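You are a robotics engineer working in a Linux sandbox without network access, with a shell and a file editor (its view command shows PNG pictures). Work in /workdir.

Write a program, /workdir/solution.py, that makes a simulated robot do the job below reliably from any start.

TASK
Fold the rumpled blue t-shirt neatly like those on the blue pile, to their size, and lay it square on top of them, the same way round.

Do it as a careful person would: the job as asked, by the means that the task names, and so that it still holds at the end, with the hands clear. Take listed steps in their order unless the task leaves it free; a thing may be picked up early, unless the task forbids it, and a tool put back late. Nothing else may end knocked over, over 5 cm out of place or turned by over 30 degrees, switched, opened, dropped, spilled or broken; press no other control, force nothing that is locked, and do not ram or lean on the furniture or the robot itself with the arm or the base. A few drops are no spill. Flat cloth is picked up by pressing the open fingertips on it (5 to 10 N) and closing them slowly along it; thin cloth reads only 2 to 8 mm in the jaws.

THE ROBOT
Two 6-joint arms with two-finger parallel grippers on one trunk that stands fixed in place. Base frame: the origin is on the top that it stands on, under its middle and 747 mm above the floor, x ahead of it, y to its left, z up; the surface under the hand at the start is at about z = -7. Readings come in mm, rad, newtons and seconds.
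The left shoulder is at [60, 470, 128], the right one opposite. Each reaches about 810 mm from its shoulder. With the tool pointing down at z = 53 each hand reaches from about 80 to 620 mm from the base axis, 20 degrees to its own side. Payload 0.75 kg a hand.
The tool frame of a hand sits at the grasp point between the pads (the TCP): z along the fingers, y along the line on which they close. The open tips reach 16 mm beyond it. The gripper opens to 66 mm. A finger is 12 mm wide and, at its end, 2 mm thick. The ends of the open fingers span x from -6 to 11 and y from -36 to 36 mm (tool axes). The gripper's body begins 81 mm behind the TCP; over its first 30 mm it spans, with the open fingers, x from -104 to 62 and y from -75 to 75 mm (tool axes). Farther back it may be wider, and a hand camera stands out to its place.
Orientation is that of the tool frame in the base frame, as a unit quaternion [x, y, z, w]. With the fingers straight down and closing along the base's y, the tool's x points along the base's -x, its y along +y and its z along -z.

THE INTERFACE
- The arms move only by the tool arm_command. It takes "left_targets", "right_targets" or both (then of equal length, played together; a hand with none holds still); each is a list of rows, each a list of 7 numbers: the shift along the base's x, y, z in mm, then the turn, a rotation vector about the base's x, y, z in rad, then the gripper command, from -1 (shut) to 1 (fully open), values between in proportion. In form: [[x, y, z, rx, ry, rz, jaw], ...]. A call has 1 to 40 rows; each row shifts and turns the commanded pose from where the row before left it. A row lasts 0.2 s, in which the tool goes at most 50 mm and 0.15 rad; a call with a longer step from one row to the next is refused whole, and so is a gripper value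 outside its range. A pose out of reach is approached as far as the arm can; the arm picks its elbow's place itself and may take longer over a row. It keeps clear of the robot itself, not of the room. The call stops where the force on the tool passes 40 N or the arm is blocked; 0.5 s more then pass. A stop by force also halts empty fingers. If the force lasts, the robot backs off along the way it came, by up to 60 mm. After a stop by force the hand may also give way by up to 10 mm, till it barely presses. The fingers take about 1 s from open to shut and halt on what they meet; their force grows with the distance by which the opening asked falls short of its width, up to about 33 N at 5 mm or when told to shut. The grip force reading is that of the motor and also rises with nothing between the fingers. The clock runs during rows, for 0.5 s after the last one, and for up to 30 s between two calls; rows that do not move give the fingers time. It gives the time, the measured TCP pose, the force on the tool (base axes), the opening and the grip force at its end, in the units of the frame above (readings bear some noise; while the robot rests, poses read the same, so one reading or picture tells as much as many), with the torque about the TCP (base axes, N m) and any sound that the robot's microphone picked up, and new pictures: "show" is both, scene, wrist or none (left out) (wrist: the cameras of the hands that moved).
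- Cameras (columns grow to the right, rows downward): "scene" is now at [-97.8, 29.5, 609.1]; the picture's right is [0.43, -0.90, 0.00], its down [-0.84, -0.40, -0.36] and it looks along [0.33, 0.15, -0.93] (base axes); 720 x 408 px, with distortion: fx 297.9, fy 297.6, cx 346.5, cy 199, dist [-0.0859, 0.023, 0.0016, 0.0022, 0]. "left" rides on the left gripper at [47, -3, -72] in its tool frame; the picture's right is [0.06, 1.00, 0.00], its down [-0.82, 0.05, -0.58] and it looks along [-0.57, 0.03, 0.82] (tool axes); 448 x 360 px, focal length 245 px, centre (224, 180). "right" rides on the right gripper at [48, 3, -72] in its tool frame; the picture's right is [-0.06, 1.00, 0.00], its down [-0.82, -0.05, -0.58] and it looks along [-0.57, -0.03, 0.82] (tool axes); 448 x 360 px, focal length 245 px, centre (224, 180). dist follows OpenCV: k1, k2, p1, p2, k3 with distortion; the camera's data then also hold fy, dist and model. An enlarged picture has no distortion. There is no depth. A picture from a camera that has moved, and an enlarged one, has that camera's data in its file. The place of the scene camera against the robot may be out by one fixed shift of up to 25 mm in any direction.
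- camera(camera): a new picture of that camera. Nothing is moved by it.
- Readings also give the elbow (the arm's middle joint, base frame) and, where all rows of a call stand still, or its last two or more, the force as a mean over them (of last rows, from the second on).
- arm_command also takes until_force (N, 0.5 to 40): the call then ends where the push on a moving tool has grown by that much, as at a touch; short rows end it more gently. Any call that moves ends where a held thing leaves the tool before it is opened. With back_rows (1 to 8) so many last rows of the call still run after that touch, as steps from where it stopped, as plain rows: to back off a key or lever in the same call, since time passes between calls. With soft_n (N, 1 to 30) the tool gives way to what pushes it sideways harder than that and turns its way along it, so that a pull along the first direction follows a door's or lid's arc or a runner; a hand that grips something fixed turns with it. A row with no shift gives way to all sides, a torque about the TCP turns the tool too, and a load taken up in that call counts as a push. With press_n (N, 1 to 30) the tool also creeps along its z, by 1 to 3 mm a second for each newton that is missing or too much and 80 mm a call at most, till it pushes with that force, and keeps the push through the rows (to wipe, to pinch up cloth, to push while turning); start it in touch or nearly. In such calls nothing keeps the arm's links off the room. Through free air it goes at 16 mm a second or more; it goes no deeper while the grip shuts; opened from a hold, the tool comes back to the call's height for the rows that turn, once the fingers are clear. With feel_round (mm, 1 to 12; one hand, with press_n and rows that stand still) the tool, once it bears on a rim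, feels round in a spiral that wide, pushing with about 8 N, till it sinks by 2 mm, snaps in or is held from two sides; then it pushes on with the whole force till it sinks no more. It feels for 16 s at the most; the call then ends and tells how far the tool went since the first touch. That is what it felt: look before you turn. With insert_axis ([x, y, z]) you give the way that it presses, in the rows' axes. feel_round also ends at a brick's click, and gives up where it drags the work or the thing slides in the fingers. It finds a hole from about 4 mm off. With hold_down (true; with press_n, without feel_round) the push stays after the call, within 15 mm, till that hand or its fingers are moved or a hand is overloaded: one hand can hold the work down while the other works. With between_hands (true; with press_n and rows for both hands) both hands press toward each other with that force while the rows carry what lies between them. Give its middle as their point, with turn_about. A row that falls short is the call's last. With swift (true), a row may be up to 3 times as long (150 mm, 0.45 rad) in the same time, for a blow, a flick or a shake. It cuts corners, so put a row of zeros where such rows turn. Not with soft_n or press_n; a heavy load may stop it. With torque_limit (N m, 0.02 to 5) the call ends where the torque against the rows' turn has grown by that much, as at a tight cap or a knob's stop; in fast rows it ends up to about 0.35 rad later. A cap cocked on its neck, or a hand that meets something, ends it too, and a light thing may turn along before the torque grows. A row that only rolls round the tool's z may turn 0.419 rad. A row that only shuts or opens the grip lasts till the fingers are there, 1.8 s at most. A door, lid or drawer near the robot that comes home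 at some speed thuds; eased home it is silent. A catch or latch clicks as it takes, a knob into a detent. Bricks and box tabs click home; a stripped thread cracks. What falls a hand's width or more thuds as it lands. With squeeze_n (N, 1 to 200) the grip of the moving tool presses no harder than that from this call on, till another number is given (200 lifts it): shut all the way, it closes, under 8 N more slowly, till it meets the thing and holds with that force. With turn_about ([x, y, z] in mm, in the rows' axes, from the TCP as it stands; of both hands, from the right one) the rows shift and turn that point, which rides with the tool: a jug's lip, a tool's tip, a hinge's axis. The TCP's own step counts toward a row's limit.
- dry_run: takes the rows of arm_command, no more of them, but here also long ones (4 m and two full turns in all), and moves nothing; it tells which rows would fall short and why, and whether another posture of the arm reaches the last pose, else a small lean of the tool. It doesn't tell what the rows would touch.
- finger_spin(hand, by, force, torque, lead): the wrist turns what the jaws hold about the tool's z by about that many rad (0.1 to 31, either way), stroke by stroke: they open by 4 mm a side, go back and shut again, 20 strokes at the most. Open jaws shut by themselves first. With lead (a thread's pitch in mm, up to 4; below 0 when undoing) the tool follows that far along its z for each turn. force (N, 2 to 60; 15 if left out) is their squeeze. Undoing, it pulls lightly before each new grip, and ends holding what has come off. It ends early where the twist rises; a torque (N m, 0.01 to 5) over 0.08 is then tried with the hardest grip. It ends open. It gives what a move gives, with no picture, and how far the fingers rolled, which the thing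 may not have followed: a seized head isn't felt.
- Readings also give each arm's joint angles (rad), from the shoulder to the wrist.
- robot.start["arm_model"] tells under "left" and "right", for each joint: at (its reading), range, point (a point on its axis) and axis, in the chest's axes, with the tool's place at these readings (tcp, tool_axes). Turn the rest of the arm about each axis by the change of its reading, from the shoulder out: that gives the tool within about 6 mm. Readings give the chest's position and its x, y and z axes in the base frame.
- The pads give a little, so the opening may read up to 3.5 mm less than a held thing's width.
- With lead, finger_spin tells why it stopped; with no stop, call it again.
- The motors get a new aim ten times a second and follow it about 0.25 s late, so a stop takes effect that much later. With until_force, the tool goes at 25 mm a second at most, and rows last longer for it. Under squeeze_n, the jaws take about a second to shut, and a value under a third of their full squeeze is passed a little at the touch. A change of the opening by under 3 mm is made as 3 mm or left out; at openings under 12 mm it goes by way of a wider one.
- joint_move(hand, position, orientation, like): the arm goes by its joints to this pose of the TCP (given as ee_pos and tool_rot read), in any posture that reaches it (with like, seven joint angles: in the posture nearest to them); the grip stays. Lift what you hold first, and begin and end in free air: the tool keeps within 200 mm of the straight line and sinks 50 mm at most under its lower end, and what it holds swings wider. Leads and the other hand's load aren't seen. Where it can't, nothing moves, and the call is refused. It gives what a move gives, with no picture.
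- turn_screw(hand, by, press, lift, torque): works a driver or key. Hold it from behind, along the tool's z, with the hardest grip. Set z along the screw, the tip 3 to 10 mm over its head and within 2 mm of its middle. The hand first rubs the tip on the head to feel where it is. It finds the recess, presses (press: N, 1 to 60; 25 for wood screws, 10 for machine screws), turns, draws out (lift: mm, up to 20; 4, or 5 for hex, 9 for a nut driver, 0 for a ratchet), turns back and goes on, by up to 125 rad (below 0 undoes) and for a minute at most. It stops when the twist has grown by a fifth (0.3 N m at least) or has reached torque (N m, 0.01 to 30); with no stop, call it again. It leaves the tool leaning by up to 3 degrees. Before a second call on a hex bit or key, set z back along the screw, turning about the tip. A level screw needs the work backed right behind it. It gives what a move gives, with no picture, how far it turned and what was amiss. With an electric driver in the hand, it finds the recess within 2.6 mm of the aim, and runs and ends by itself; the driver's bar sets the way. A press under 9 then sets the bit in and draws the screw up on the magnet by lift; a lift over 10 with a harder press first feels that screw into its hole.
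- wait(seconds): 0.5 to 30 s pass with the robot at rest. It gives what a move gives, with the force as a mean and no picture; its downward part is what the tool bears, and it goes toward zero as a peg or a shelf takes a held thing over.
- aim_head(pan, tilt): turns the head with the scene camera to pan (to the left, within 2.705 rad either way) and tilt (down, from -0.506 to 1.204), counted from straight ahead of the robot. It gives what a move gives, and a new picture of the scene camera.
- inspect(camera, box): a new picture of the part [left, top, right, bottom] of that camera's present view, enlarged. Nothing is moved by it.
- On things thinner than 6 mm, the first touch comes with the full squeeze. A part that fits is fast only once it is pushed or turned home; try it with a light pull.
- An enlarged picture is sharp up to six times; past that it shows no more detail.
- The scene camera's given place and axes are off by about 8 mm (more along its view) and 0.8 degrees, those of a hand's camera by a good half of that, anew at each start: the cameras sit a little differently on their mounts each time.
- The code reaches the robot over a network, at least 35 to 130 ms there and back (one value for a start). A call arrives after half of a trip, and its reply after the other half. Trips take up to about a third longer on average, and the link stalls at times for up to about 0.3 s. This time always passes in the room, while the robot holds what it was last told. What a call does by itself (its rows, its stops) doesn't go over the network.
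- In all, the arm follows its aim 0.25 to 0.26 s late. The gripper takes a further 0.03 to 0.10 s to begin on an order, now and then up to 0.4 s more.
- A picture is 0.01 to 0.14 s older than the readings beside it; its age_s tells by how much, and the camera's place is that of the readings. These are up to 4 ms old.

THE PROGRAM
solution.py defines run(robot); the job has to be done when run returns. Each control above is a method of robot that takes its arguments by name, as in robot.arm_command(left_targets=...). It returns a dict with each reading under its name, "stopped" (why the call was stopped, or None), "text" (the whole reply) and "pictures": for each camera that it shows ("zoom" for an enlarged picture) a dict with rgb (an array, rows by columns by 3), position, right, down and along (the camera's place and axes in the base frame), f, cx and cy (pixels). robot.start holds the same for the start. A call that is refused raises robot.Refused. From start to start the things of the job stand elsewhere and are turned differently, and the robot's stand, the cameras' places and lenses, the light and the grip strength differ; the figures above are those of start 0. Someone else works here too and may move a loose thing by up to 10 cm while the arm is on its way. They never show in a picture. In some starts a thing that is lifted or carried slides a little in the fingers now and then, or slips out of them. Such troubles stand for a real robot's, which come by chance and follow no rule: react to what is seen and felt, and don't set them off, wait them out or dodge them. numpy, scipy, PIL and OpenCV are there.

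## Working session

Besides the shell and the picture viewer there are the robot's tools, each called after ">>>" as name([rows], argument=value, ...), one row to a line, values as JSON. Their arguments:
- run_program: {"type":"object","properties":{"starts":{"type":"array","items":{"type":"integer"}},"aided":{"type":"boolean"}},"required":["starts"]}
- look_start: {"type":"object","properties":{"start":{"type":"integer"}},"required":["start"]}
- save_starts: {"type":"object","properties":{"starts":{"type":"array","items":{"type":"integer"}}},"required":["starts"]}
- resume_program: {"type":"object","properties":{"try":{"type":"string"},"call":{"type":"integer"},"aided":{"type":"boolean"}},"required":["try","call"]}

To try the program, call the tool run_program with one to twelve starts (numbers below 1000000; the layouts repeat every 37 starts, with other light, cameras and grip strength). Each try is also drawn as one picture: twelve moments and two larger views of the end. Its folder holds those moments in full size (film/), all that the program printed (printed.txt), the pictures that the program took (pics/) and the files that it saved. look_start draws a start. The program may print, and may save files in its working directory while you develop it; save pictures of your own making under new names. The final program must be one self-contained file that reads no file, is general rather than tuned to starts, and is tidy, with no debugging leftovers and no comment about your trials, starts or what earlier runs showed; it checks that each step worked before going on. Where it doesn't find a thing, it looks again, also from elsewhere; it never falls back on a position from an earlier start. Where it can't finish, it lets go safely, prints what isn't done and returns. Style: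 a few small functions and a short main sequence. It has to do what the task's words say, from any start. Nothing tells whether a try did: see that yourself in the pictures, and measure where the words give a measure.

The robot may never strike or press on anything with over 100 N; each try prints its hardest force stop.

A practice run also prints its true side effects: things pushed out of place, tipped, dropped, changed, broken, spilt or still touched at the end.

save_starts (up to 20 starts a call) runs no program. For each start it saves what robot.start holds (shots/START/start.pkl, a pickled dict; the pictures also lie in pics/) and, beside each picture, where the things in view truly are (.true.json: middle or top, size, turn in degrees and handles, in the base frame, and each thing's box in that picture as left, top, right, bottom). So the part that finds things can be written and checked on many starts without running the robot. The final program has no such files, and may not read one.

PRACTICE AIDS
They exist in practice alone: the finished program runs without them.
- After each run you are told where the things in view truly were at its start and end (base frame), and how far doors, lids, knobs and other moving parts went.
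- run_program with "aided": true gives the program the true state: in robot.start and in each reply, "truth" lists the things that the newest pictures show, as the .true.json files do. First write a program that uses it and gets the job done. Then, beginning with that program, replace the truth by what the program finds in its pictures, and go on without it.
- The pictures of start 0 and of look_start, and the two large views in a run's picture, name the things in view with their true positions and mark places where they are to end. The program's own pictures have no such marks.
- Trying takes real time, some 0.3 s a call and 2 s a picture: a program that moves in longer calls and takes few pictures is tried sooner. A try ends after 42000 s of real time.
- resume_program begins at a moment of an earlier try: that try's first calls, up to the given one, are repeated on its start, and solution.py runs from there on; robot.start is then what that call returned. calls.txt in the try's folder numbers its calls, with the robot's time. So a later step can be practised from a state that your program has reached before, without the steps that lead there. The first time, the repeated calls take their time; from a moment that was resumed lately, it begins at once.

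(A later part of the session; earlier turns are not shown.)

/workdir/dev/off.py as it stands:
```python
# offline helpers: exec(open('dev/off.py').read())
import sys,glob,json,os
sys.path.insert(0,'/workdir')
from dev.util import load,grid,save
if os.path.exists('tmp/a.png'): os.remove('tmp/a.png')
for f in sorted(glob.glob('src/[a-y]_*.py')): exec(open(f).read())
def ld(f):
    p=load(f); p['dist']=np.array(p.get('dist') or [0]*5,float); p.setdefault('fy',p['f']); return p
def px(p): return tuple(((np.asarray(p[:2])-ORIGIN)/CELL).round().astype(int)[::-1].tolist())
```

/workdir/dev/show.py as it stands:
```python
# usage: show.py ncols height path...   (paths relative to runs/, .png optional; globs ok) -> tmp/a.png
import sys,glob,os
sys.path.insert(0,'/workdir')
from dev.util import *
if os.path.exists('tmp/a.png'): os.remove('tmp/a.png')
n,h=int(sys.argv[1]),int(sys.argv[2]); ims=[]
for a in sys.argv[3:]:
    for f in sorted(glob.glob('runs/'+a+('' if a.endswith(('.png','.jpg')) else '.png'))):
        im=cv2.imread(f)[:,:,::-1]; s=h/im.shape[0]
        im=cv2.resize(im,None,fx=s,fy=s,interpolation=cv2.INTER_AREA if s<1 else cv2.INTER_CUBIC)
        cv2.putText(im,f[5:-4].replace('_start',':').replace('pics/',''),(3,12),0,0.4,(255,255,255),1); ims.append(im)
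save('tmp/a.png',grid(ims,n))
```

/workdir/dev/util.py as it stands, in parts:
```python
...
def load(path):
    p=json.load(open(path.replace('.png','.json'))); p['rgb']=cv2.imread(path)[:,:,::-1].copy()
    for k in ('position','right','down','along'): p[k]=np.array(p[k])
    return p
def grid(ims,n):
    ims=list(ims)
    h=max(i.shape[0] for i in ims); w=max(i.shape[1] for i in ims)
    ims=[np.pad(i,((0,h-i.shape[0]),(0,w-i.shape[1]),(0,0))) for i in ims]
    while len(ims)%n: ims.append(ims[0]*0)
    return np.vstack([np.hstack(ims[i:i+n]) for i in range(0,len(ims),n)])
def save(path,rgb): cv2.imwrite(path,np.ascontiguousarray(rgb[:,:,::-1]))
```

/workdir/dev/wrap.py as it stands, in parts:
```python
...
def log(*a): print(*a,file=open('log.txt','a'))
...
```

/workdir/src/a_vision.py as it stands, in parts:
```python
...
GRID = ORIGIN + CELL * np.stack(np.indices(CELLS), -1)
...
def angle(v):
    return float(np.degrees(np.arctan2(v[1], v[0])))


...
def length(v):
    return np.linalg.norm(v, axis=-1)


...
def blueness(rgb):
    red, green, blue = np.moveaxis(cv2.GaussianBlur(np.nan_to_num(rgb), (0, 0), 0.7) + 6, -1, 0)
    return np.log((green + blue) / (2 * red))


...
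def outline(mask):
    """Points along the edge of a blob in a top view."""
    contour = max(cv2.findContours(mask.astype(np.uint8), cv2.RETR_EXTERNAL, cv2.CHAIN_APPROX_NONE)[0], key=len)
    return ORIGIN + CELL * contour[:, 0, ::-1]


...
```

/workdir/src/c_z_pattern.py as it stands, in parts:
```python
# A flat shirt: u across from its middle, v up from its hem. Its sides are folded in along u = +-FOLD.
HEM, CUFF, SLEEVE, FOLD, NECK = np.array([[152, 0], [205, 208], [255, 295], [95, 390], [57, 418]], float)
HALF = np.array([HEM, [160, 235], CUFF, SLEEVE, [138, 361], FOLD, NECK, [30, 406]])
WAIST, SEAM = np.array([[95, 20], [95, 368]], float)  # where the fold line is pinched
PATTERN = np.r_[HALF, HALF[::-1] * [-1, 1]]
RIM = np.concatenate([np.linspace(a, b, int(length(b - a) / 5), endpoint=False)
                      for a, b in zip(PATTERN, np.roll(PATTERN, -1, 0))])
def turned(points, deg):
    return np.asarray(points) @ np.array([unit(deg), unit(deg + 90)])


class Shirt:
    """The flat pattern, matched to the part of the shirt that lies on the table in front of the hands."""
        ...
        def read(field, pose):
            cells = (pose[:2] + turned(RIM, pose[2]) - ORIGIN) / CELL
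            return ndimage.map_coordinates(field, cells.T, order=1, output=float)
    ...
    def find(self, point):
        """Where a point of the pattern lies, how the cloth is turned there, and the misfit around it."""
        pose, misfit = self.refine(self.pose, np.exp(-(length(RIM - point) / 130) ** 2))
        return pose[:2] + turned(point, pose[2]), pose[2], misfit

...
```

```bash
cd /workdir; cat > dev/sum.sh <<'EOF'
for d in runs/$1_*; do echo "--- $d $(grep -o '#[0-9]* t[0-9.]* r[0-9]*' $d/log.txt | tail -1)"; grep -v '^[a-z_.]* #[0-9]* t[0-9.]* r[0-9]*  |' $d/log.txt | cut -c1-${2:-170} | sed 's/\.0\([],]\)/\1/g; s/np.float64//g; s/, /,/g; s/  */ /g'; done
EOF
bash dev/sum.sh 028
```

```text
--- runs/028_start37 #211 t440.7 r3693
survey -1.0 [ 6.36e+02 -5.00e-02] pile [130. 231.] 2.4 190 231 51.4 table -4.0
shirt 0.92 [ 442. 153. -180.] 6.7 down 45476.0
HOLD spots [[25,-20],[2,409]] -> None misfits [(4.5),(3.5),(3.6),(5.8),(3.8),(7.9)]
SETBACK the shirt does not lie open
shirt 0.93 [129. -59. -90.] 9.3 down 81940.0
HOLD spots [[-233,290],[234,308]] -> ([[-152,0],[255,295]],['left']) misfits [(3.7),(5.6),(4.8),(5.3),n
shirt 0.96 [562. 106. 132.] 4.9 down 55088.0
HOLD spots [[146,61],[-218,361]] -> ([[152,0],[95,368]],['right']) misfits [(1.9),(4.3),(3.3),(2.4),np.
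shirt 0.94 [ 262. 72. -169.] 6.8 down 77100.0
HOLD spots [[-100,-3],[-47,360]] -> ([[95,20],[95,368]],['left','right']) misfits [(4.5),(4.7),(3.7),(2
shirt 0.94 [ 274. 107. -170.] 8.0 down 80728.0
HOLD spots [[-84,25],[-43,391]] -> ([[95,20],[95,368]],['left','right']) misfits [(3.1),(4.7),(4.7),(1.
shirt 0.93 [ 279. 89. -170.] 9.1 down 77380.0
HOLD spots [[-84,8],[-37,373]] -> ([[95,20],[95,368]],['left','right']) misfits [(2.4),(5.3),(4.0),(2.1
shirt 0.95 [ 265. 107. -165.] 7.2 down 75272.0
HOLD spots [[-89,34],[-16,395]] -> ([[95,20],[95,368]],['left','right']) misfits [(2.8),(4.1),(3.8),(1.
shirt 0.94 [ 270. 94. -166.] 8.8 down 74060.0
HOLD spots [[-88,17],[-20,378]] -> ([[95,20],[95,368]],['left','right']) misfits [(2.4),(5.0),(5.9),(1.
shirt 0.94 [ 274. 111. -165.] 6.8 down 69940.0
HOLD spots [[-81,38],[-5,395]] -> ([[95,20],[95,368]],['left','right']) misfits [(3.6),(5.0),(5.0),(2.1
SETBACK the shirt does not lie open
shirt 0.97 [520. 64. 136.] 4.3 up 68232.0
HOLD spots [[151,-9],[-219,340]] -> ([[152,0],[95,368]],['right']) misfits [(1.6),(4.5),(3.5),(3.8),np.
shirt 0.92 [ 222. 59. -162.] 9.2 down 88308.0
HOLD spots [[-144,7],[-46,366]] -> ([[95,20],[95,368]],['left','right']) misfits [(2.7),(5.3),(3.8),(2.
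shirt 0.94 [ 284. 112. -172.] 7.9 down 79084.0
HOLD spots [[-76,26],[-44,393]] -> ([[95,20],[95,368]],['left','right']) misfits [(4.3),(5.0),(4.5),(1.
shirt 0.94 [ 279. 99. -169.] 8.3 down 74260.0
HOLD spots [[-79,18],[-27,381]] -> ([[95,20],[95,368]],['left','right']) misfits [(2.5),(5.7),(6.0),(1.
shirt 0.94 [ 267. -288. -17.] 9.8 down 70232.0
HOLD spots [[-23,394],[102,51]] -> None misfits [(2.8),(7.3),(6.1),(3.8),(5.6),(7.3)]
SETBACK the shirt does not lie open
--- runs/028_start38 #114 t220.8 r2328
survey 1.0 [ 4.84e+02 -1.00e-02] pile [256. 276.] -180.0 180 220 59.2 table -4.0
shirt 0.96 [527. 98. 131.] 4.4 up 68084.0
HOLD spots [[155,2],[-188,300]] -> ([[152,0],[95,368]],['right']) misfits [(1.1),(3.4),(2.9),(2.7),np.f
shirt 0.91 [ 234. 58. -164.] 9.2 down 76976.0
HOLD spots [[-132,11],[-33,369]] -> ([[95,20],[95,368]],['left','right']) misfits [(4.4),(4.2),(7.9),(1
shirt 0.95 [ 310. 105. -176.] 6.3 down 71196.0
HOLD spots [[-53,26],[-36,389]] -> ([[95,20],[95,368]],['left','right']) misfits [(3.5),(3.8),(3.4),(1.
shirt 0.94 [ 298. 96. -173.] 7.9 down 69356.0
HOLD spots [[-65,21],[-23,385]] -> ([[95,20],[95,368]],['left','right']) misfits [(2.3),(6.7),(8.7),(2.
shirt 0.95 [ 289. 94. -170.] 6.9 down 70772.0
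HOLD spots [[-73,23],[-14,386]] -> ([[95,20],[95,368]],['left','right']) misfits [(3.0),(4.9),(4.1),(1.
shirt 0.93 [ 276. 98. -165.] 8.6 down 65432.0
HOLD spots [[-82,37],[9,393]] -> ([[95,20],[95,368]],['left','right']) misfits [(2.6),(6.0),(9.9),(1.9)
shirt 0.95 [ 282. 99. -168.] 7.6 down 68020.0
HOLD spots [[-77,31],[-3,391]] -> ([[95,20],[95,368]],['left','right']) misfits [(3.0),(5.1),(6.7),(0.9
shirt 0.93 [ 266. -295. -22.] 10.3 down 61496.0
HOLD spots [[-50,388],[92,48]] -> None misfits [(4.4),(6.2),(10.1),(7.9),(6.3),(8.1)]
SETBACK the shirt does not lie open
SETBACK an arm did not get to its place
SETBACK an arm did not get to its place
--- runs/028_start39 #90 t167.2 r1714
survey 1.0 [4.e+02 4.e-02] pile [184. 233.] 178.8 191 231 52.8 table -4.0
shirt 0.77 [678. -44. 81.] 3.9 down 9916.0
HOLD spots [[147,335],[-296,280]] -> None misfits [(3.7),(3.8),(2.6),(3.9),(3.8),(3.0)]
SETBACK the shirt does not lie open
shirt 0.85 [ 578. -231. 56.] 14.0 down 34944.0
HOLD spots [[207,386],[-211,130]] -> None misfits [(38.7),(6.9),(6.9),(22.8),(12.0),(10.3)]
SETBACK the shirt does not lie open
shirt 0.87 [ 225. 68. -107.] 8.0 down 25168.0
HOLD spots [[-125,117],[304,225]] -> ([[-152,0],[255,295]],['left']) misfits [(5.9),(6.7),(6.3),(8.8),n
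shirt 0.83 [ 282. -242. -36.] 12.9 down 30468.0
HOLD spots [[-162,373],[103,-22]] -> None misfits [(2.3),(13.9),(9.3),(6.4),(9.9),(9.5)]
SETBACK the shirt does not lie open
--- runs/028_start40 #124 t277.2 r2771
survey 1.0 [ 4.68e+02 -2.00e-02] pile [241. 217.] -178.9 188 223 58.1 table -4.0
shirt 0.97 [527. 56. 133.] 4.3 up 66316.0
HOLD spots [[142,9],[-168,294]] -> ([[152,0],[95,368]],['right']) misfits [(1.2),(3.7),(2.7),(3.3),np.f
shirt 0.94 [ 231. 55. -165.] 6.9 down 83204.0
HOLD spots [[-136,5],[-47,365]] -> ([[95,20],[95,368]],['left','right']) misfits [(5.1),(6.5),(8.8),(2.
shirt 0.96 [ 288. 99. -172.] 5.6 down 74116.0
HOLD spots [[-73,23],[-33,388]] -> ([[95,20],[95,368]],['left','right']) misfits [(3.5),(4.1),(4.0),(1.
shirt 0.94 [ 281. 86. -171.] 8.0 down 73768.0
HOLD spots [[-81,13],[-33,377]] -> ([[95,20],[95,368]],['left','right']) misfits [(4.2),(5.7),(7.5),(1.
shirt 0.97 [ 276. 90. -169.] 6.3 down 73384.0
HOLD spots [[-86,21],[-22,381]] -> ([[95,20],[95,368]],['left','right']) misfits [(5.9),(4.2),(4.6),(2.
shirt 0.95 [ 274. 96. -168.] 7.3 down 73332.0
HOLD spots [[-86,29],[-16,389]] -> ([[95,20],[95,368]],['left','right']) misfits [(2.2),(4.4),(4.4),(1.
shirt 0.95 [ 284. 85. -171.] 6.5 down 70888.0
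HOLD spots [[-80,11],[-28,374]] -> ([[95,20],[95,368]],['left','right']) misfits [(7.6),(4.4),(5.0),(2.
shirt 0.94 [ 274. 94. -169.] 8.0 down 73676.0
HOLD spots [[-85,26],[-21,386]] -> ([[95,20],[95,368]],['left','right']) misfits [(2.6),(5.6),(6.9),(1.
SETBACK the shirt does not lie open
SETBACK an arm did not get to its place
SETBACK an arm did not get to its place
--- runs/028_start42 #146 t303.3 r2884
survey 1.0 [ 4.4e+02 -7.0e-02] pile [204. 246.] -176.8 193 230 51.9 table -4.0
shirt 0.84 [693. -32. 82.] 8.0 down 18072.0
HOLD spots [[174,330],[-265,237]] -> None misfits [(6.4),(5.9),(6.3),(3.0),(7.2),(2.4)]
SETBACK the shirt does not lie open
shirt 0.96 [477. 89. 136.] 5.9 down 78868.0
HOLD spots [[132,-17],[-234,314]] -> ([[152,0],[95,368]],['right']) misfits [(1.6),(5.4),(4.1),(4.3),np
shirt 0.94 [ 204. 68. -158.] 9.1 down 92040.0
HOLD spots [[-158,23],[-39,377]] -> ([[95,20],[95,368]],['left','right']) misfits [(2.4),(5.8),(3.6),(1
shirt 0.94 [ 248. 118. -167.] 8.4 down 86696.0
HOLD spots [[-104,36],[-49,399]] -> ([[95,20],[95,368]],['left','right']) misfits [(3.6),(6.0),(4.8),(1
shirt 0.96 [ 237. 94. -161.] 6.2 down 80528.0
HOLD spots [[-115,28],[-27,383]] -> ([[95,20],[95,368]],['left','right']) misfits [(2.3),(6.8),(4.8),(1
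shirt 0.93 [ 284. 121. -169.] 8.5 down 73784.0
HOLD spots [[-73,31],[-24,393]] -> ([[95,20],[95,368]],['left','right']) misfits [(2.6),(6.4),(5.0),(1.
shirt 0.94 [ 259. 112. -164.] 7.1 down 72096.0
HOLD spots [[-95,34],[-18,392]] -> ([[95,20],[95,368]],['left','right']) misfits [(1.7),(5.6),(7.7),(1.
shirt 0.92 [ 250. -278. -18.] 11.2 down 72344.0
HOLD spots [[-18,397],[119,58]] -> None misfits [(7.9),(4.8),(7.6),(11.9),(5.3),(7.6)]
SETBACK the shirt does not lie open
shirt 0.88 [ 245. -5. -104.] 9.9 down 37220.0
HOLD spots [[-222,97],[212,239]] -> None misfits [(8.0),(3.0),(3.4),(9.2),(17.9),(12.4)]
SETBACK the shirt does not lie open
--- runs/028_start43 #77 t147.5 r1450
survey 1.0 [ 3.68e+02 -4.00e-02] pile [137. 192.] -177.7 191 230 55.3 table -4.0
shirt 0.81 [245. -90. -84.] 6.3 down 14292.0
HOLD spots [[-211,107],[259,75]] -> None misfits [(5.2),(6.9),(7.8),(7.9),(10.4),(9.2)]
SETBACK the shirt does not lie open
shirt 0.94 [ 167. -162. -56.] 5.2 up 45956.0
HOLD spots [[-150,296],[228,60]] -> None misfits [(5.4),(6.2),(15.3),(2.7),(5.1),(5.1)]
SETBACK the shirt does not lie open
SETBACK the fingers did not catch the cloth
--- runs/028_start45 #105 t217.9 r2326
survey 1.0 [ 4.2e+02 -1.1e-01] pile [176. 162.] -172.9 192 230 54.6 table -4.0
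shirt 0.97 [484. 21. 139.] 3.9 up 67636.0
HOLD spots [[143,1],[-164,287]] -> ([[152,0],[95,368]],['right']) misfits [(1.3),(4.1),(2.6),(3.3),np.f
shirt 0.95 [ 227. 2. -158.] 6.8 down 85368.0
HOLD spots [[-144,10],[-43,358]] -> ([[95,20],[95,368]],['left','right']) misfits [(4.8),(5.3),(4.5),(5
shirt 0.94 [ 293. 49. -170.] 7.6 down 75696.0
HOLD spots [[-72,15],[-47,375]] -> ([[95,20],[95,368]],['left','right']) misfits [(4.8),(5.7),(3.2),(1.
shirt 0.94 [ 293. 59. -168.] 7.8 down 72796.0
HOLD spots [[-68,24],[-31,385]] -> ([[95,20],[95,368]],['left','right']) misfits [(2.1),(5.6),(5.4),(3.
shirt 0.96 [ 282. 45. -166.] 6.5 down 73688.0
HOLD spots [[-83,19],[-28,374]] -> ([[95,20],[95,368]],['left','right']) misfits [(2.7),(4.6),(4.8),(1.
shirt 0.93 [ 274. 62. -164.] 7.5 down 72340.0
HOLD spots [[-83,38],[-19,396]] -> ([[95,20],[95,368]],['left','right']) misfits [(4.0),(6.9),(7.3),(1.
shirt 0.94 [ 278. -350. -19.] 9.5 down 68088.0
HOLD spots [[-46,405],[105,76]] -> None misfits [(4.2),(5.5),(8.1),(4.7),(5.7),(7.5)]
SETBACK the shirt does not lie open
SETBACK an arm did not get to its place
SETBACK an arm did not get to its place
--- runs/028_start58 #134 t286.7 r2837
survey 1.0 [ 4.8e+02 -5.0e-02] pile [238. 298.] -177.0 186 225 57.3 table -4.0
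shirt 0.97 [517. 128. 134.] 4.4 up 69160.0
HOLD spots [[151,1],[-182,290]] -> ([[152,0],[95,368]],['right']) misfits [(1.2),(4.5),(2.7),(2.3),np.f
shirt 0.95 [ 225. 57. -163.] 5.2 down 85728.0
HOLD spots [[-142,2],[-53,363]] -> ([[95,20],[95,368]],['left','right']) misfits [(4.2),(4.6),(5.0),(1.
shirt 0.94 [ 292. 111. -174.] 6.8 down 75632.0
HOLD spots [[-68,22],[-45,388]] -> ([[95,20],[95,368]],['left','right']) misfits [(2.6),(4.0),(4.4),(1.
shirt 0.94 [ 280. 102. -170.] 7.8 down 75992.0
HOLD spots [[-79,18],[-34,381]] -> ([[95,20],[95,368]],['left','right']) misfits [(2.2),(4.4),(3.4),(1.
shirt 0.96 [ 279. 100. -170.] 6.6 down 75764.0
HOLD spots [[-82,18],[-34,381]] -> ([[95,20],[95,368]],['left','right']) misfits [(3.3),(3.9),(5.0),(1.
shirt 0.95 [ 265. 105. -165.] 7.3 down 73644.0
HOLD spots [[-91,33],[-17,390]] -> ([[95,20],[95,368]],['left','right']) misfits [(2.7),(4.9),(5.8),(1.
shirt 0.95 [ 274. 103. -167.] 7.0 down 72068.0
HOLD spots [[-82,27],[-18,386]] -> ([[95,20],[95,368]],['left','right']) misfits [(2.5),(5.7),(6.4),(1.
shirt 0.93 [ 278. -289. -18.] 10.9 down 65772.0
HOLD spots [[-36,392],[92,47]] -> None misfits [(2.4),(7.1),(8.4),(5.3),(5.9),(8.3)]
SETBACK the shirt does not lie open
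shirt 0.94 [ 293. 161. -142.] 6.0 down 50980.0
HOLD spots [[-143,14],[127,396]] -> None misfits [(1.3),(11.9),(11.7),(1.0),(9.0),(3.2)]
SETBACK the shirt does not lie open
SETBACK an arm did not get to its place
```

```bash
cd /workdir && python3 dev/show.py 4 280 $(ls runs/028_start40/v*top.png | head -6 | cut -c6-) $(ls runs/028_start45/v*top.png | sed -n 5,6p | cut -c6-)
```

```text
(no output)
```

View /workdir/tmp/a.png

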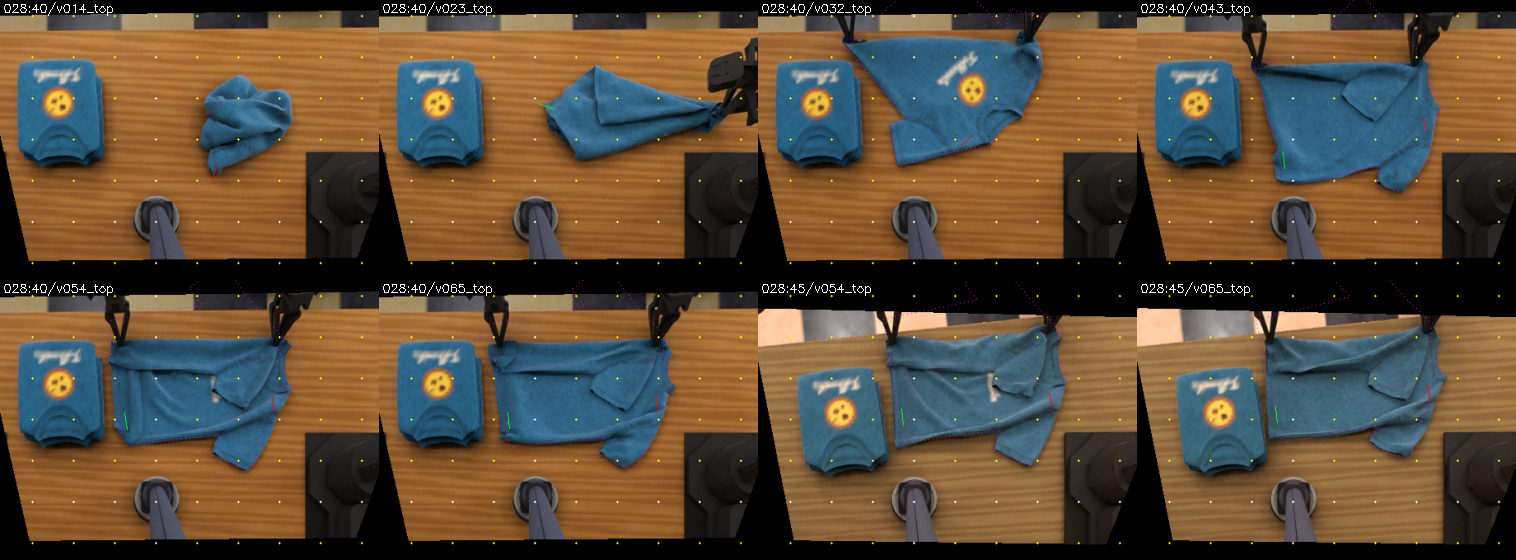

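```bash
cd /workdir; grep -E '#(2[89]|3[0189]|4[0-29]|5[0-3]|6[0-4]) ' runs/028_start40/log.txt | cut -c1-230 | sed 's/lay_out.//; s/ r[0-9]* / /'; grep -B2 'did not get' runs/028_start40/log.txt | cut -c1-200|head -4; python3 dev/show.py 2 420 028_start40/pics/04[23]_zoom 028_start40/pics/06[45]_zoom; ls runs/028_start40/pics runs/028_start40/film | tr '\n' ' '
```

```text
take_tip.pinch.shift #28 t51.9  |l [274,-24,6] h-18 t2 F[-2,5,-3] g2.3  T[[227,-153,26],[279,-28,12],[234,-43,0],[233,-422,32],[264,-262,8]]
open_out.move #29 t56.6  |l [76,129,323] h-88 t2 F[1,-12,8] g2.3 |r [68,-274,305] h91 t1 F[0,6,6] g4.9  T[[99,-66,110],[73,119,329],[62,37,21],[72,-270,303],[72,-208,94]]
open_out.move #30 t58.3  |l [64,140,278] h-89 t0 F[1,-11,5] g2.3 |r [67,-276,278] h91 t0 F[2,7,7] g4.9  T[[111,-69,85],[60,129,285],[56,34,0],[71,-272,275],[86,-212,65]]
open_out.move #31 t62.6  |l [423,153,11] h-89 t30 F[-14,9,0] g2.3 |r [429,-268,7] h91 t31 F[-12,-4,4] g4.9  T[[275,-52,13],[427,143,16],[134,29,6],[423,-268,7],[220,-212,1]]
open_out.pinch.grip #38 t76.1  |r [198,-127,1] h46 t1 F[0,1,12] g4.0  T[[274,-47,15],[428,143,15],[132,20,6],[423,-250,17],[216,-196,1]]
open_out.pinch.shift #39 t77.0  |r [194,-136,15] h46 t2 F[0,0,-5] g3.8  T[[265,-52,13],[428,143,15],[134,12,6],[423,-250,17],[215,-201,1]]
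open_out.move #40 t81.7  |l [73,67,339] h-89 t3 F[1,0,1] g2.3 |r [3,-279,356] h91 t2 F[-1,1,4] g3.8  T[[76,17,60],[70,57,346],[-10,-213,208],[1,-272,49],[24,-313,298]]
open_out.move #41 t83.4  |l [67,67,300] h-89 t2 F[0,-14,10] g2.3 |r [-9,-286,308] h91 t1 F[-1,6,7] g3.8  T[[84,18,19],[64,56,306],[-5,-212,162],[16,-268,9],[18,-320,251]]
open_out.move #42 t88.7  |l [364,86,15] h-89 t30 F[-12,10,0] g2.2 |r [373,-285,5] h91 t31 F[-9,-3,1] g4.0  T[[108,38,0],[367,75,20],[243,-201,9],[84,-259,0],[321,-330,3]]
open_out.pinch.grip #49 t102.7  |l [151,21,1] h-83 t1 F[0,1,14] g4.5 |r [237,-320,0] h108 t1 F[-2,-2,14] g3.2  T[[126,42,0],[365,66,0],[234,-203,9],[94,-269,0],[303,-336,0]]
open_out.pinch.shift #50 t103.5  |l [149,31,8] h-83 t3 F[0,1,-5] g4.1 |r [230,-325,24] h108 t1 F[0,0,-6] g3.2  T[[120,49,1],[364,64,0],[226,-206,11],[94,-269,0],[297,-341,5]]
open_out.move #51 t108.1  |l [70,63,358] h-89 t5 F[0,8,-7] g4.0 |r [1,-280,348] h91 t2 F[2,-2,0] g3.2  T[[65,92,338],[54,73,132],[23,-216,45],[-4,-225,205],[8,-305,293]]
open_out.move #52 t109.8  |l [68,65,298] h-89 t1 F[1,-16,8] g4.0 |r [-6,-280,307] h91 t1 F[-2,7,6] g3.2  T[[60,95,279],[53,70,70],[55,-239,6],[-1,-232,162],[3,-307,252]]
open_out.move #53 t114.9  |l [364,86,15] h-88 t31 F[-12,11,0] g4.0 |r [373,-281,7] h91 t31 F[-10,-4,2] g3.2  T[[341,110,4],[162,74,17],[80,-225,1],[226,-220,14],[322,-313,1]]
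open_out.pinch.grip #60 t128.6  |l [197,69,0] h-82 t1 F[1,-4,15] g3.6 |r [234,-281,1] h98 t1 F[-3,-2,16] g3.1  T[[319,101,3],[178,75,19],[86,-239,0],[214,-220,19],[299,-312,3]]
open_out.pinch.shift #61 t129.4  |l [194,80,9] h-82 t2 F[0,0,-5] g3.1 |r [227,-289,21] h98 t2 F[-1,0,-6] g3.1  T[[313,99,3],[164,79,21],[85,-238,1],[217,-224,44],[297,-319,2]]
open_out.move #62 t133.8  |l [74,60,348] h-88 t4 F[1,8,-10] g3.1 |r [2,-278,351] h91 t2 F[-1,2,6] g3.1  T[[96,63,125],[42,66,325],[-8,-231,199],[41,-230,61],[-9,-309,285]]
open_out.move #63 t135.5  |l [68,68,306] h-89 t1 F[1,-16,9] g3.1 |r [-6,-281,305] h91 t1 F[-2,6,6] g3.1  T[[104,68,83],[38,76,281],[0,-230,153],[67,-227,20],[-8,-313,238]]
open_out.move #64 t140.6  |l [363,86,16] h-88 t31 F[-13,11,0] g2.9 |r [371,-281,7] h91 t31 F[-10,-3,1] g3.1  T[[165,82,0],[338,89,19],[222,-224,9],[101,-220,0],[306,-323,1]]
open_out.release.shift #121 t274.5 r2769  |l [389,84,99] h-89 t30 F[-15,13,-2] g26.5 |r [397,-280,74] h91 t33 F[-1,0,-5] g25.9  T[[353,101,10],[165,54,19],[112,-258,4],[216,-228,12],[343,-316,0]]
open_out.park #122 t275.5 r2770  |l [388,85,118] h-89 t31 F[-6,3,1] g26.5 |r [399,-280,128] h91 t33 F[-1,-1,-5] g25.9  T[[353,101,10],[165,54,19],[112,-258,4],[216,-228,12],[343,-316,0]]
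SETBACK an arm did not get to its place
open_out.release.grip #123 t276.3 r2770  |l [389,85,119] h-89 t30 F[-4,3,1] g26.5 |r [399,-280,129] h91 t33 F[-1,0,-6] g25.9  T[[353,101,10],[165,54,19],[112,-258,4],[216,-228,12],[343,-316,0]]
runs/028_start40/film: 00_0s.png 01_15s.png 02_36s.png 03_57s.png 04_76s.png 05_94s.png 06_108s.png 07_134s.png 08_167s.png 09_207s.png 10_247s.png 11_277s.png  runs/028_start40/pics: 000_left.json 000_left.png 000_right.json 000_right.png 000_scene.json 000_scene.png 002_scene.json 002_scene.png 003_zoom.json 003_zoom.png 012_zoom.json 012_zoom.png 016_zoom.json 016_zoom.png 029_zoom.json 029_zoom.png 041_zoom.json 041_zoom.png 056_zoom.json 056_zoom.png 071_zoom.json 071_zoom.png 084_zoom.json 084_zoom.png 098_zoom.json 098_zoom.png 111_zoom.json 111_zoom.png 124_zoom.json 124_zoom.png 136_zoom.json 136_zoom.png Traceback (most recent call last):
  File "/workdir/dev/show.py", line 12, in <module>
    save('tmp/a.png',grid(ims,n))
                     ~~~~^^^^^^^
  File "/workdir/dev/util.py", line 22, in grid
    h=max(i.shape[0] for i in ims); w=max(i.shape[1] for i in ims)
ValueError: max() iterable argument is empty
```

View /workdir/tmp/a.png

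```text
The path /workdir/tmp/a.png does not exist. Please provide a valid path.
```

```bash
cd /workdir && tail -5 runs/028_start40/calls.txt | cut -c1-400; python3 dev/show.py 2 420 028_start40/pics/0{41,71}_zoom 028_start40/film/0[67]*s
```

```text
120 273.4 s arm_command
121 274.5 s arm_command
122 275.5 s arm_command
123 276.3 s arm_command
124 277.2 s arm_command
```

View /workdir/tmp/a.png

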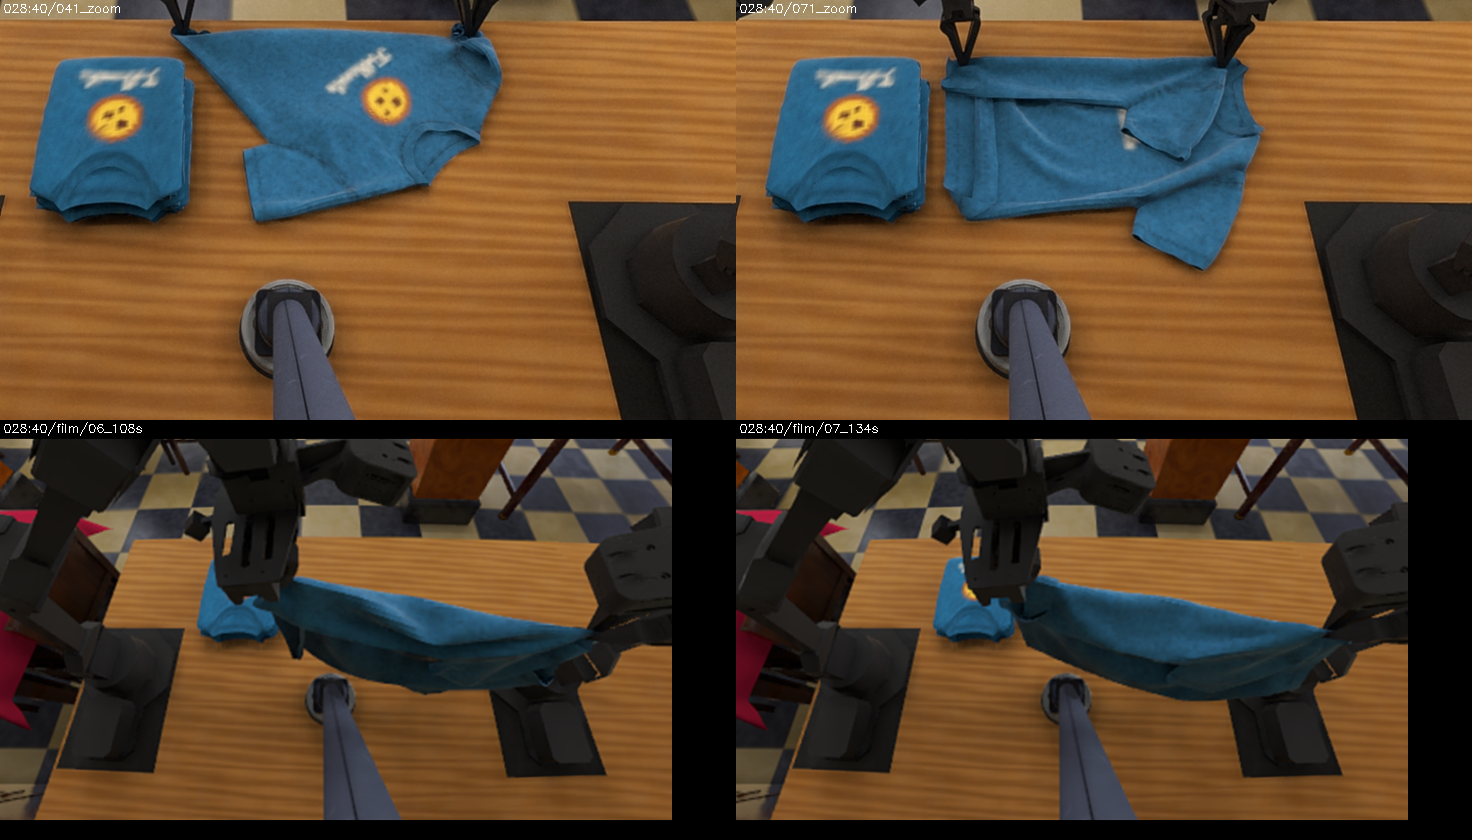

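```bash
cd /workdir; python3 dev/show.py 6 190 $(ls runs/028_start39/v*top.png runs/028_start43/v*top.png | cut -c6-) $(ls runs/028_start42/v*top.png | head -6| cut -c6-) $(ls runs/028_start37/v*top.png | head -7| cut -c6-)
```

```text
(no output)
```

View /workdir/tmp/a.png

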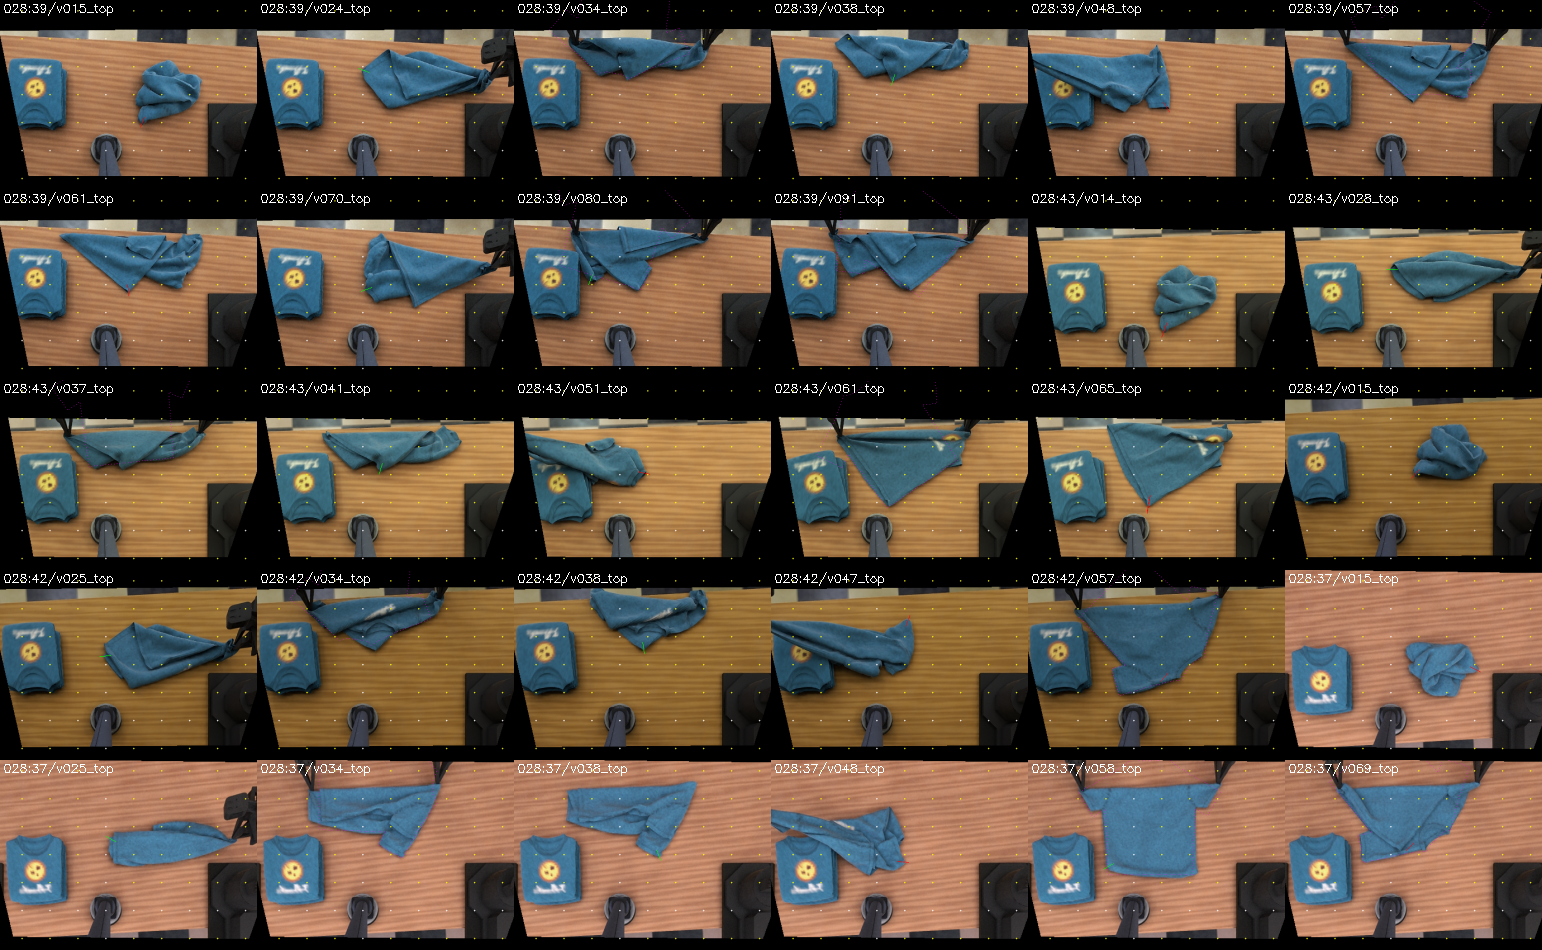

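```bash
cd /workdir && cat > dev/pat.py <<'EOF'
exec(open('dev/off.py').read())
import re
cases=[]
for d in sorted(glob.glob('runs/028_*')):
    lines=open(d+'/log.txt').read().split('\n')
    for i,l in enumerate(lines):
        if l.startswith('shirt'):
            n=int(re.search(r'#(\d+)',lines[i-1]).group(1))+1
            pose=np.array([float(x) for x in re.search(r'\[(.*?)\]',l).group(1).split()])
            if float(l.split()[1])>.955 and 125<pose[2]<145: cases.append((d,n,pose))
im=np.zeros((1000,1300,3),np.uint8); P=lambda p:(int(650+2*p[0]),int(940-2*p[1]))
for x in range(-300,301,50): cv2.line(im,P((x,-20)),P((x,460)),(50,50,50)); cv2.putText(im,str(x),P((x,-25)),0,.5,(255,255,255))
for y in range(0,451,50): cv2.line(im,P((-300,y)),P((300,y)),(50,50,50)); cv2.putText(im,str(y),P((-320,y)),0,.5,(255,255,255))
for k,(d,n,pose) in enumerate(cases):
    m=np.load(f'{d}/m{n:03d}.npz')['mask']; o=turned(outline(m)-pose[:2],-pose[2])
    a=o[np.argmax(o@[.15,1]-1000*(o[:,0]<30))]; b=o[np.argmax(o@[-.1,1]-1000*(o[:,0]>-10)-1000*(o[:,0]<-75))]
    q=turned(o-(a+b)/2,-angle(a-b))+[0,418]; print(d,n,round(length(a-b)),round(angle(a-b)),q[np.argmax(q@[1,.3])].round())
    col=tuple(int(c) for c in np.random.RandomState(k).randint(80,255,3))
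    cv2.polylines(im,[np.int32([P(p) for p in q])],True,col,1)
cv2.polylines(im,[np.int32([P(p) for p in PATTERN])],True,(255,255,255),2)
save('tmp/a.png',cv2.resize(im,None,fx=.7,fy=.7,interpolation=cv2.INTER_AREA))
EOF
python3 dev/pat.py
```

```text
runs/028_start37 69 105 -7 [252. 327.]
runs/028_start37 167 108 -4 [255. 315.]
runs/028_start38 32 95 -2 [248. 312.]
runs/028_start40 32 101 -2 [251. 313.]
runs/028_start42 57 113 -2 [249. 310.]
runs/028_start45 32 102 -2 [256. 312.]
runs/028_start58 32 92 -3 [253. 315.]
```

View /workdir/tmp/a.png

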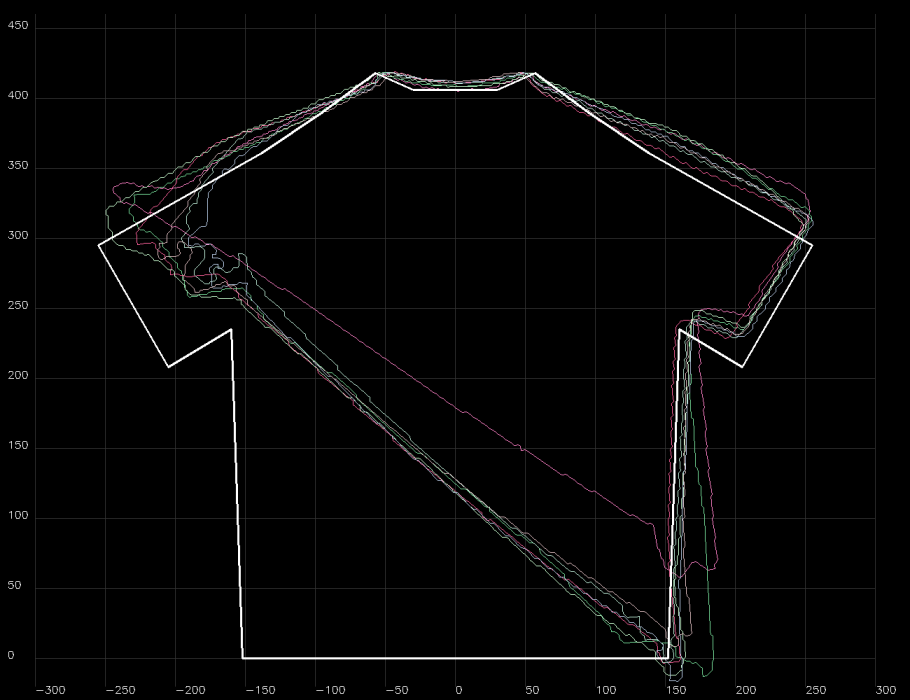

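```bash
cd /workdir && python3 - <<'EOF'
p='src/c_z_pattern.py'; s=open(p).read()
s=s.replace("[[152, 0], [205, 208], [255, 295], [95, 390], [57, 418]]","[[152, 0], [205, 246], [253, 327], [95, 411], [54, 432]]")
s=s.replace("[HEM, [160, 235], CUFF, SLEEVE, [138, 361], FOLD, NECK, [30, 406]]","[HEM, [162, 259], CUFF, SLEEVE, [150, 384], FOLD, NECK, [25, 424]]")
s=s.replace("[95, 368]]","[95, 386]]")
open(p,'w').write(s)
EOF
cat > dev/pat.py <<'EOF'
exec(open('dev/off.py').read())
import re
ims=[]
for d in sorted(glob.glob('runs/028_*')):
    lines=open(d+'/log.txt').read().split('\n'); out=[]
    for i,l in enumerate(lines):
        if l.startswith('shirt'):
            n=int(re.search(r'#(\d+)',lines[i-1]).group(1))+1
            z=np.load(f'{d}/m{n:03d}.npz'); m,v=z['mask'],z['view'].astype(np.float32)
            inner=ndimage.binary_erosion(m,iterations=3)
            a=(inner&(blueness(v)<.5*np.median(blueness(v)[inner]))&(v[...,0]>1.5*np.median(v[inner][:,0]))).sum()*4
            out.append(f'{n}:{a}')
            if d[-2:] in('40','45','58') and n<70:
                tips=[np.array(eval(t))[:2] for t in re.findall(r'\|[lr] (\[.*?\])',lines[i-1])]
                s=Shirt(v,m,(GRID[...,0]<tips[1][0]-50)&(GRID[...,1]<tips[0][1]+60))
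                im=v.astype(np.uint8).copy()
                for p in s.pose[:2]+turned(RIM[::2],s.pose[2]): cv2.circle(im,px(p),0,(255,0,255),-1)
                for q in(WAIST,SEAM,NECK,NECK*[-1,1],SLEEVE): cv2.circle(im,px(s.find(q)[0]),2,(255,0,0),-1)
                ims.append(cv2.resize(np.ascontiguousarray(im[::-1,::-1][110:340,210:490]),None,fx=1.3,fy=1.3)); out[-1]+=f'({s.match:.2f},{s.misfit:.1f},{s.pose[2]:.0f})'
    print(d,*out)
save('tmp/a.png',grid(ims,4))
EOF
python3 dev/pat.py
```

```text
runs/028_start37 34:0 58:0 69:0 80:0 91:1252 102:0 113:1056 124:0 135:140 167:5796 178:0 189:1156 201:0 212:328
runs/028_start38 32:7592 43:12 54:1040 65:0 76:412 87:0 98:416 109:0
runs/028_start39 34:0 57:0 80:0 91:0
runs/028_start40 32:8160(0.98,2.7,131) 43:0(0.90,10.3,-167) 54:764(0.96,5.2,-176) 65:0(0.96,5.4,-175) 76:284 87:0 98:684 109:0
runs/028_start42 34:2028 57:0 68:488 79:0 90:408 101:0 113:1064 124:0 147:0
runs/028_start43 37:0 61:2128
runs/028_start45 32:7608(0.98,2.2,137) 43:0(0.96,6.3,-160) 54:1180(0.96,4.7,-175) 65:16(0.96,4.7,-172) 77:496 89:0 100:352
runs/028_start58 32:8240(0.97,2.8,132) 43:0(0.91,8.0,-168) 54:1144(0.98,3.4,-176) 65:4(0.98,3.7,-173) 76:908 87:20 98:1192 109:0 131:0
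```

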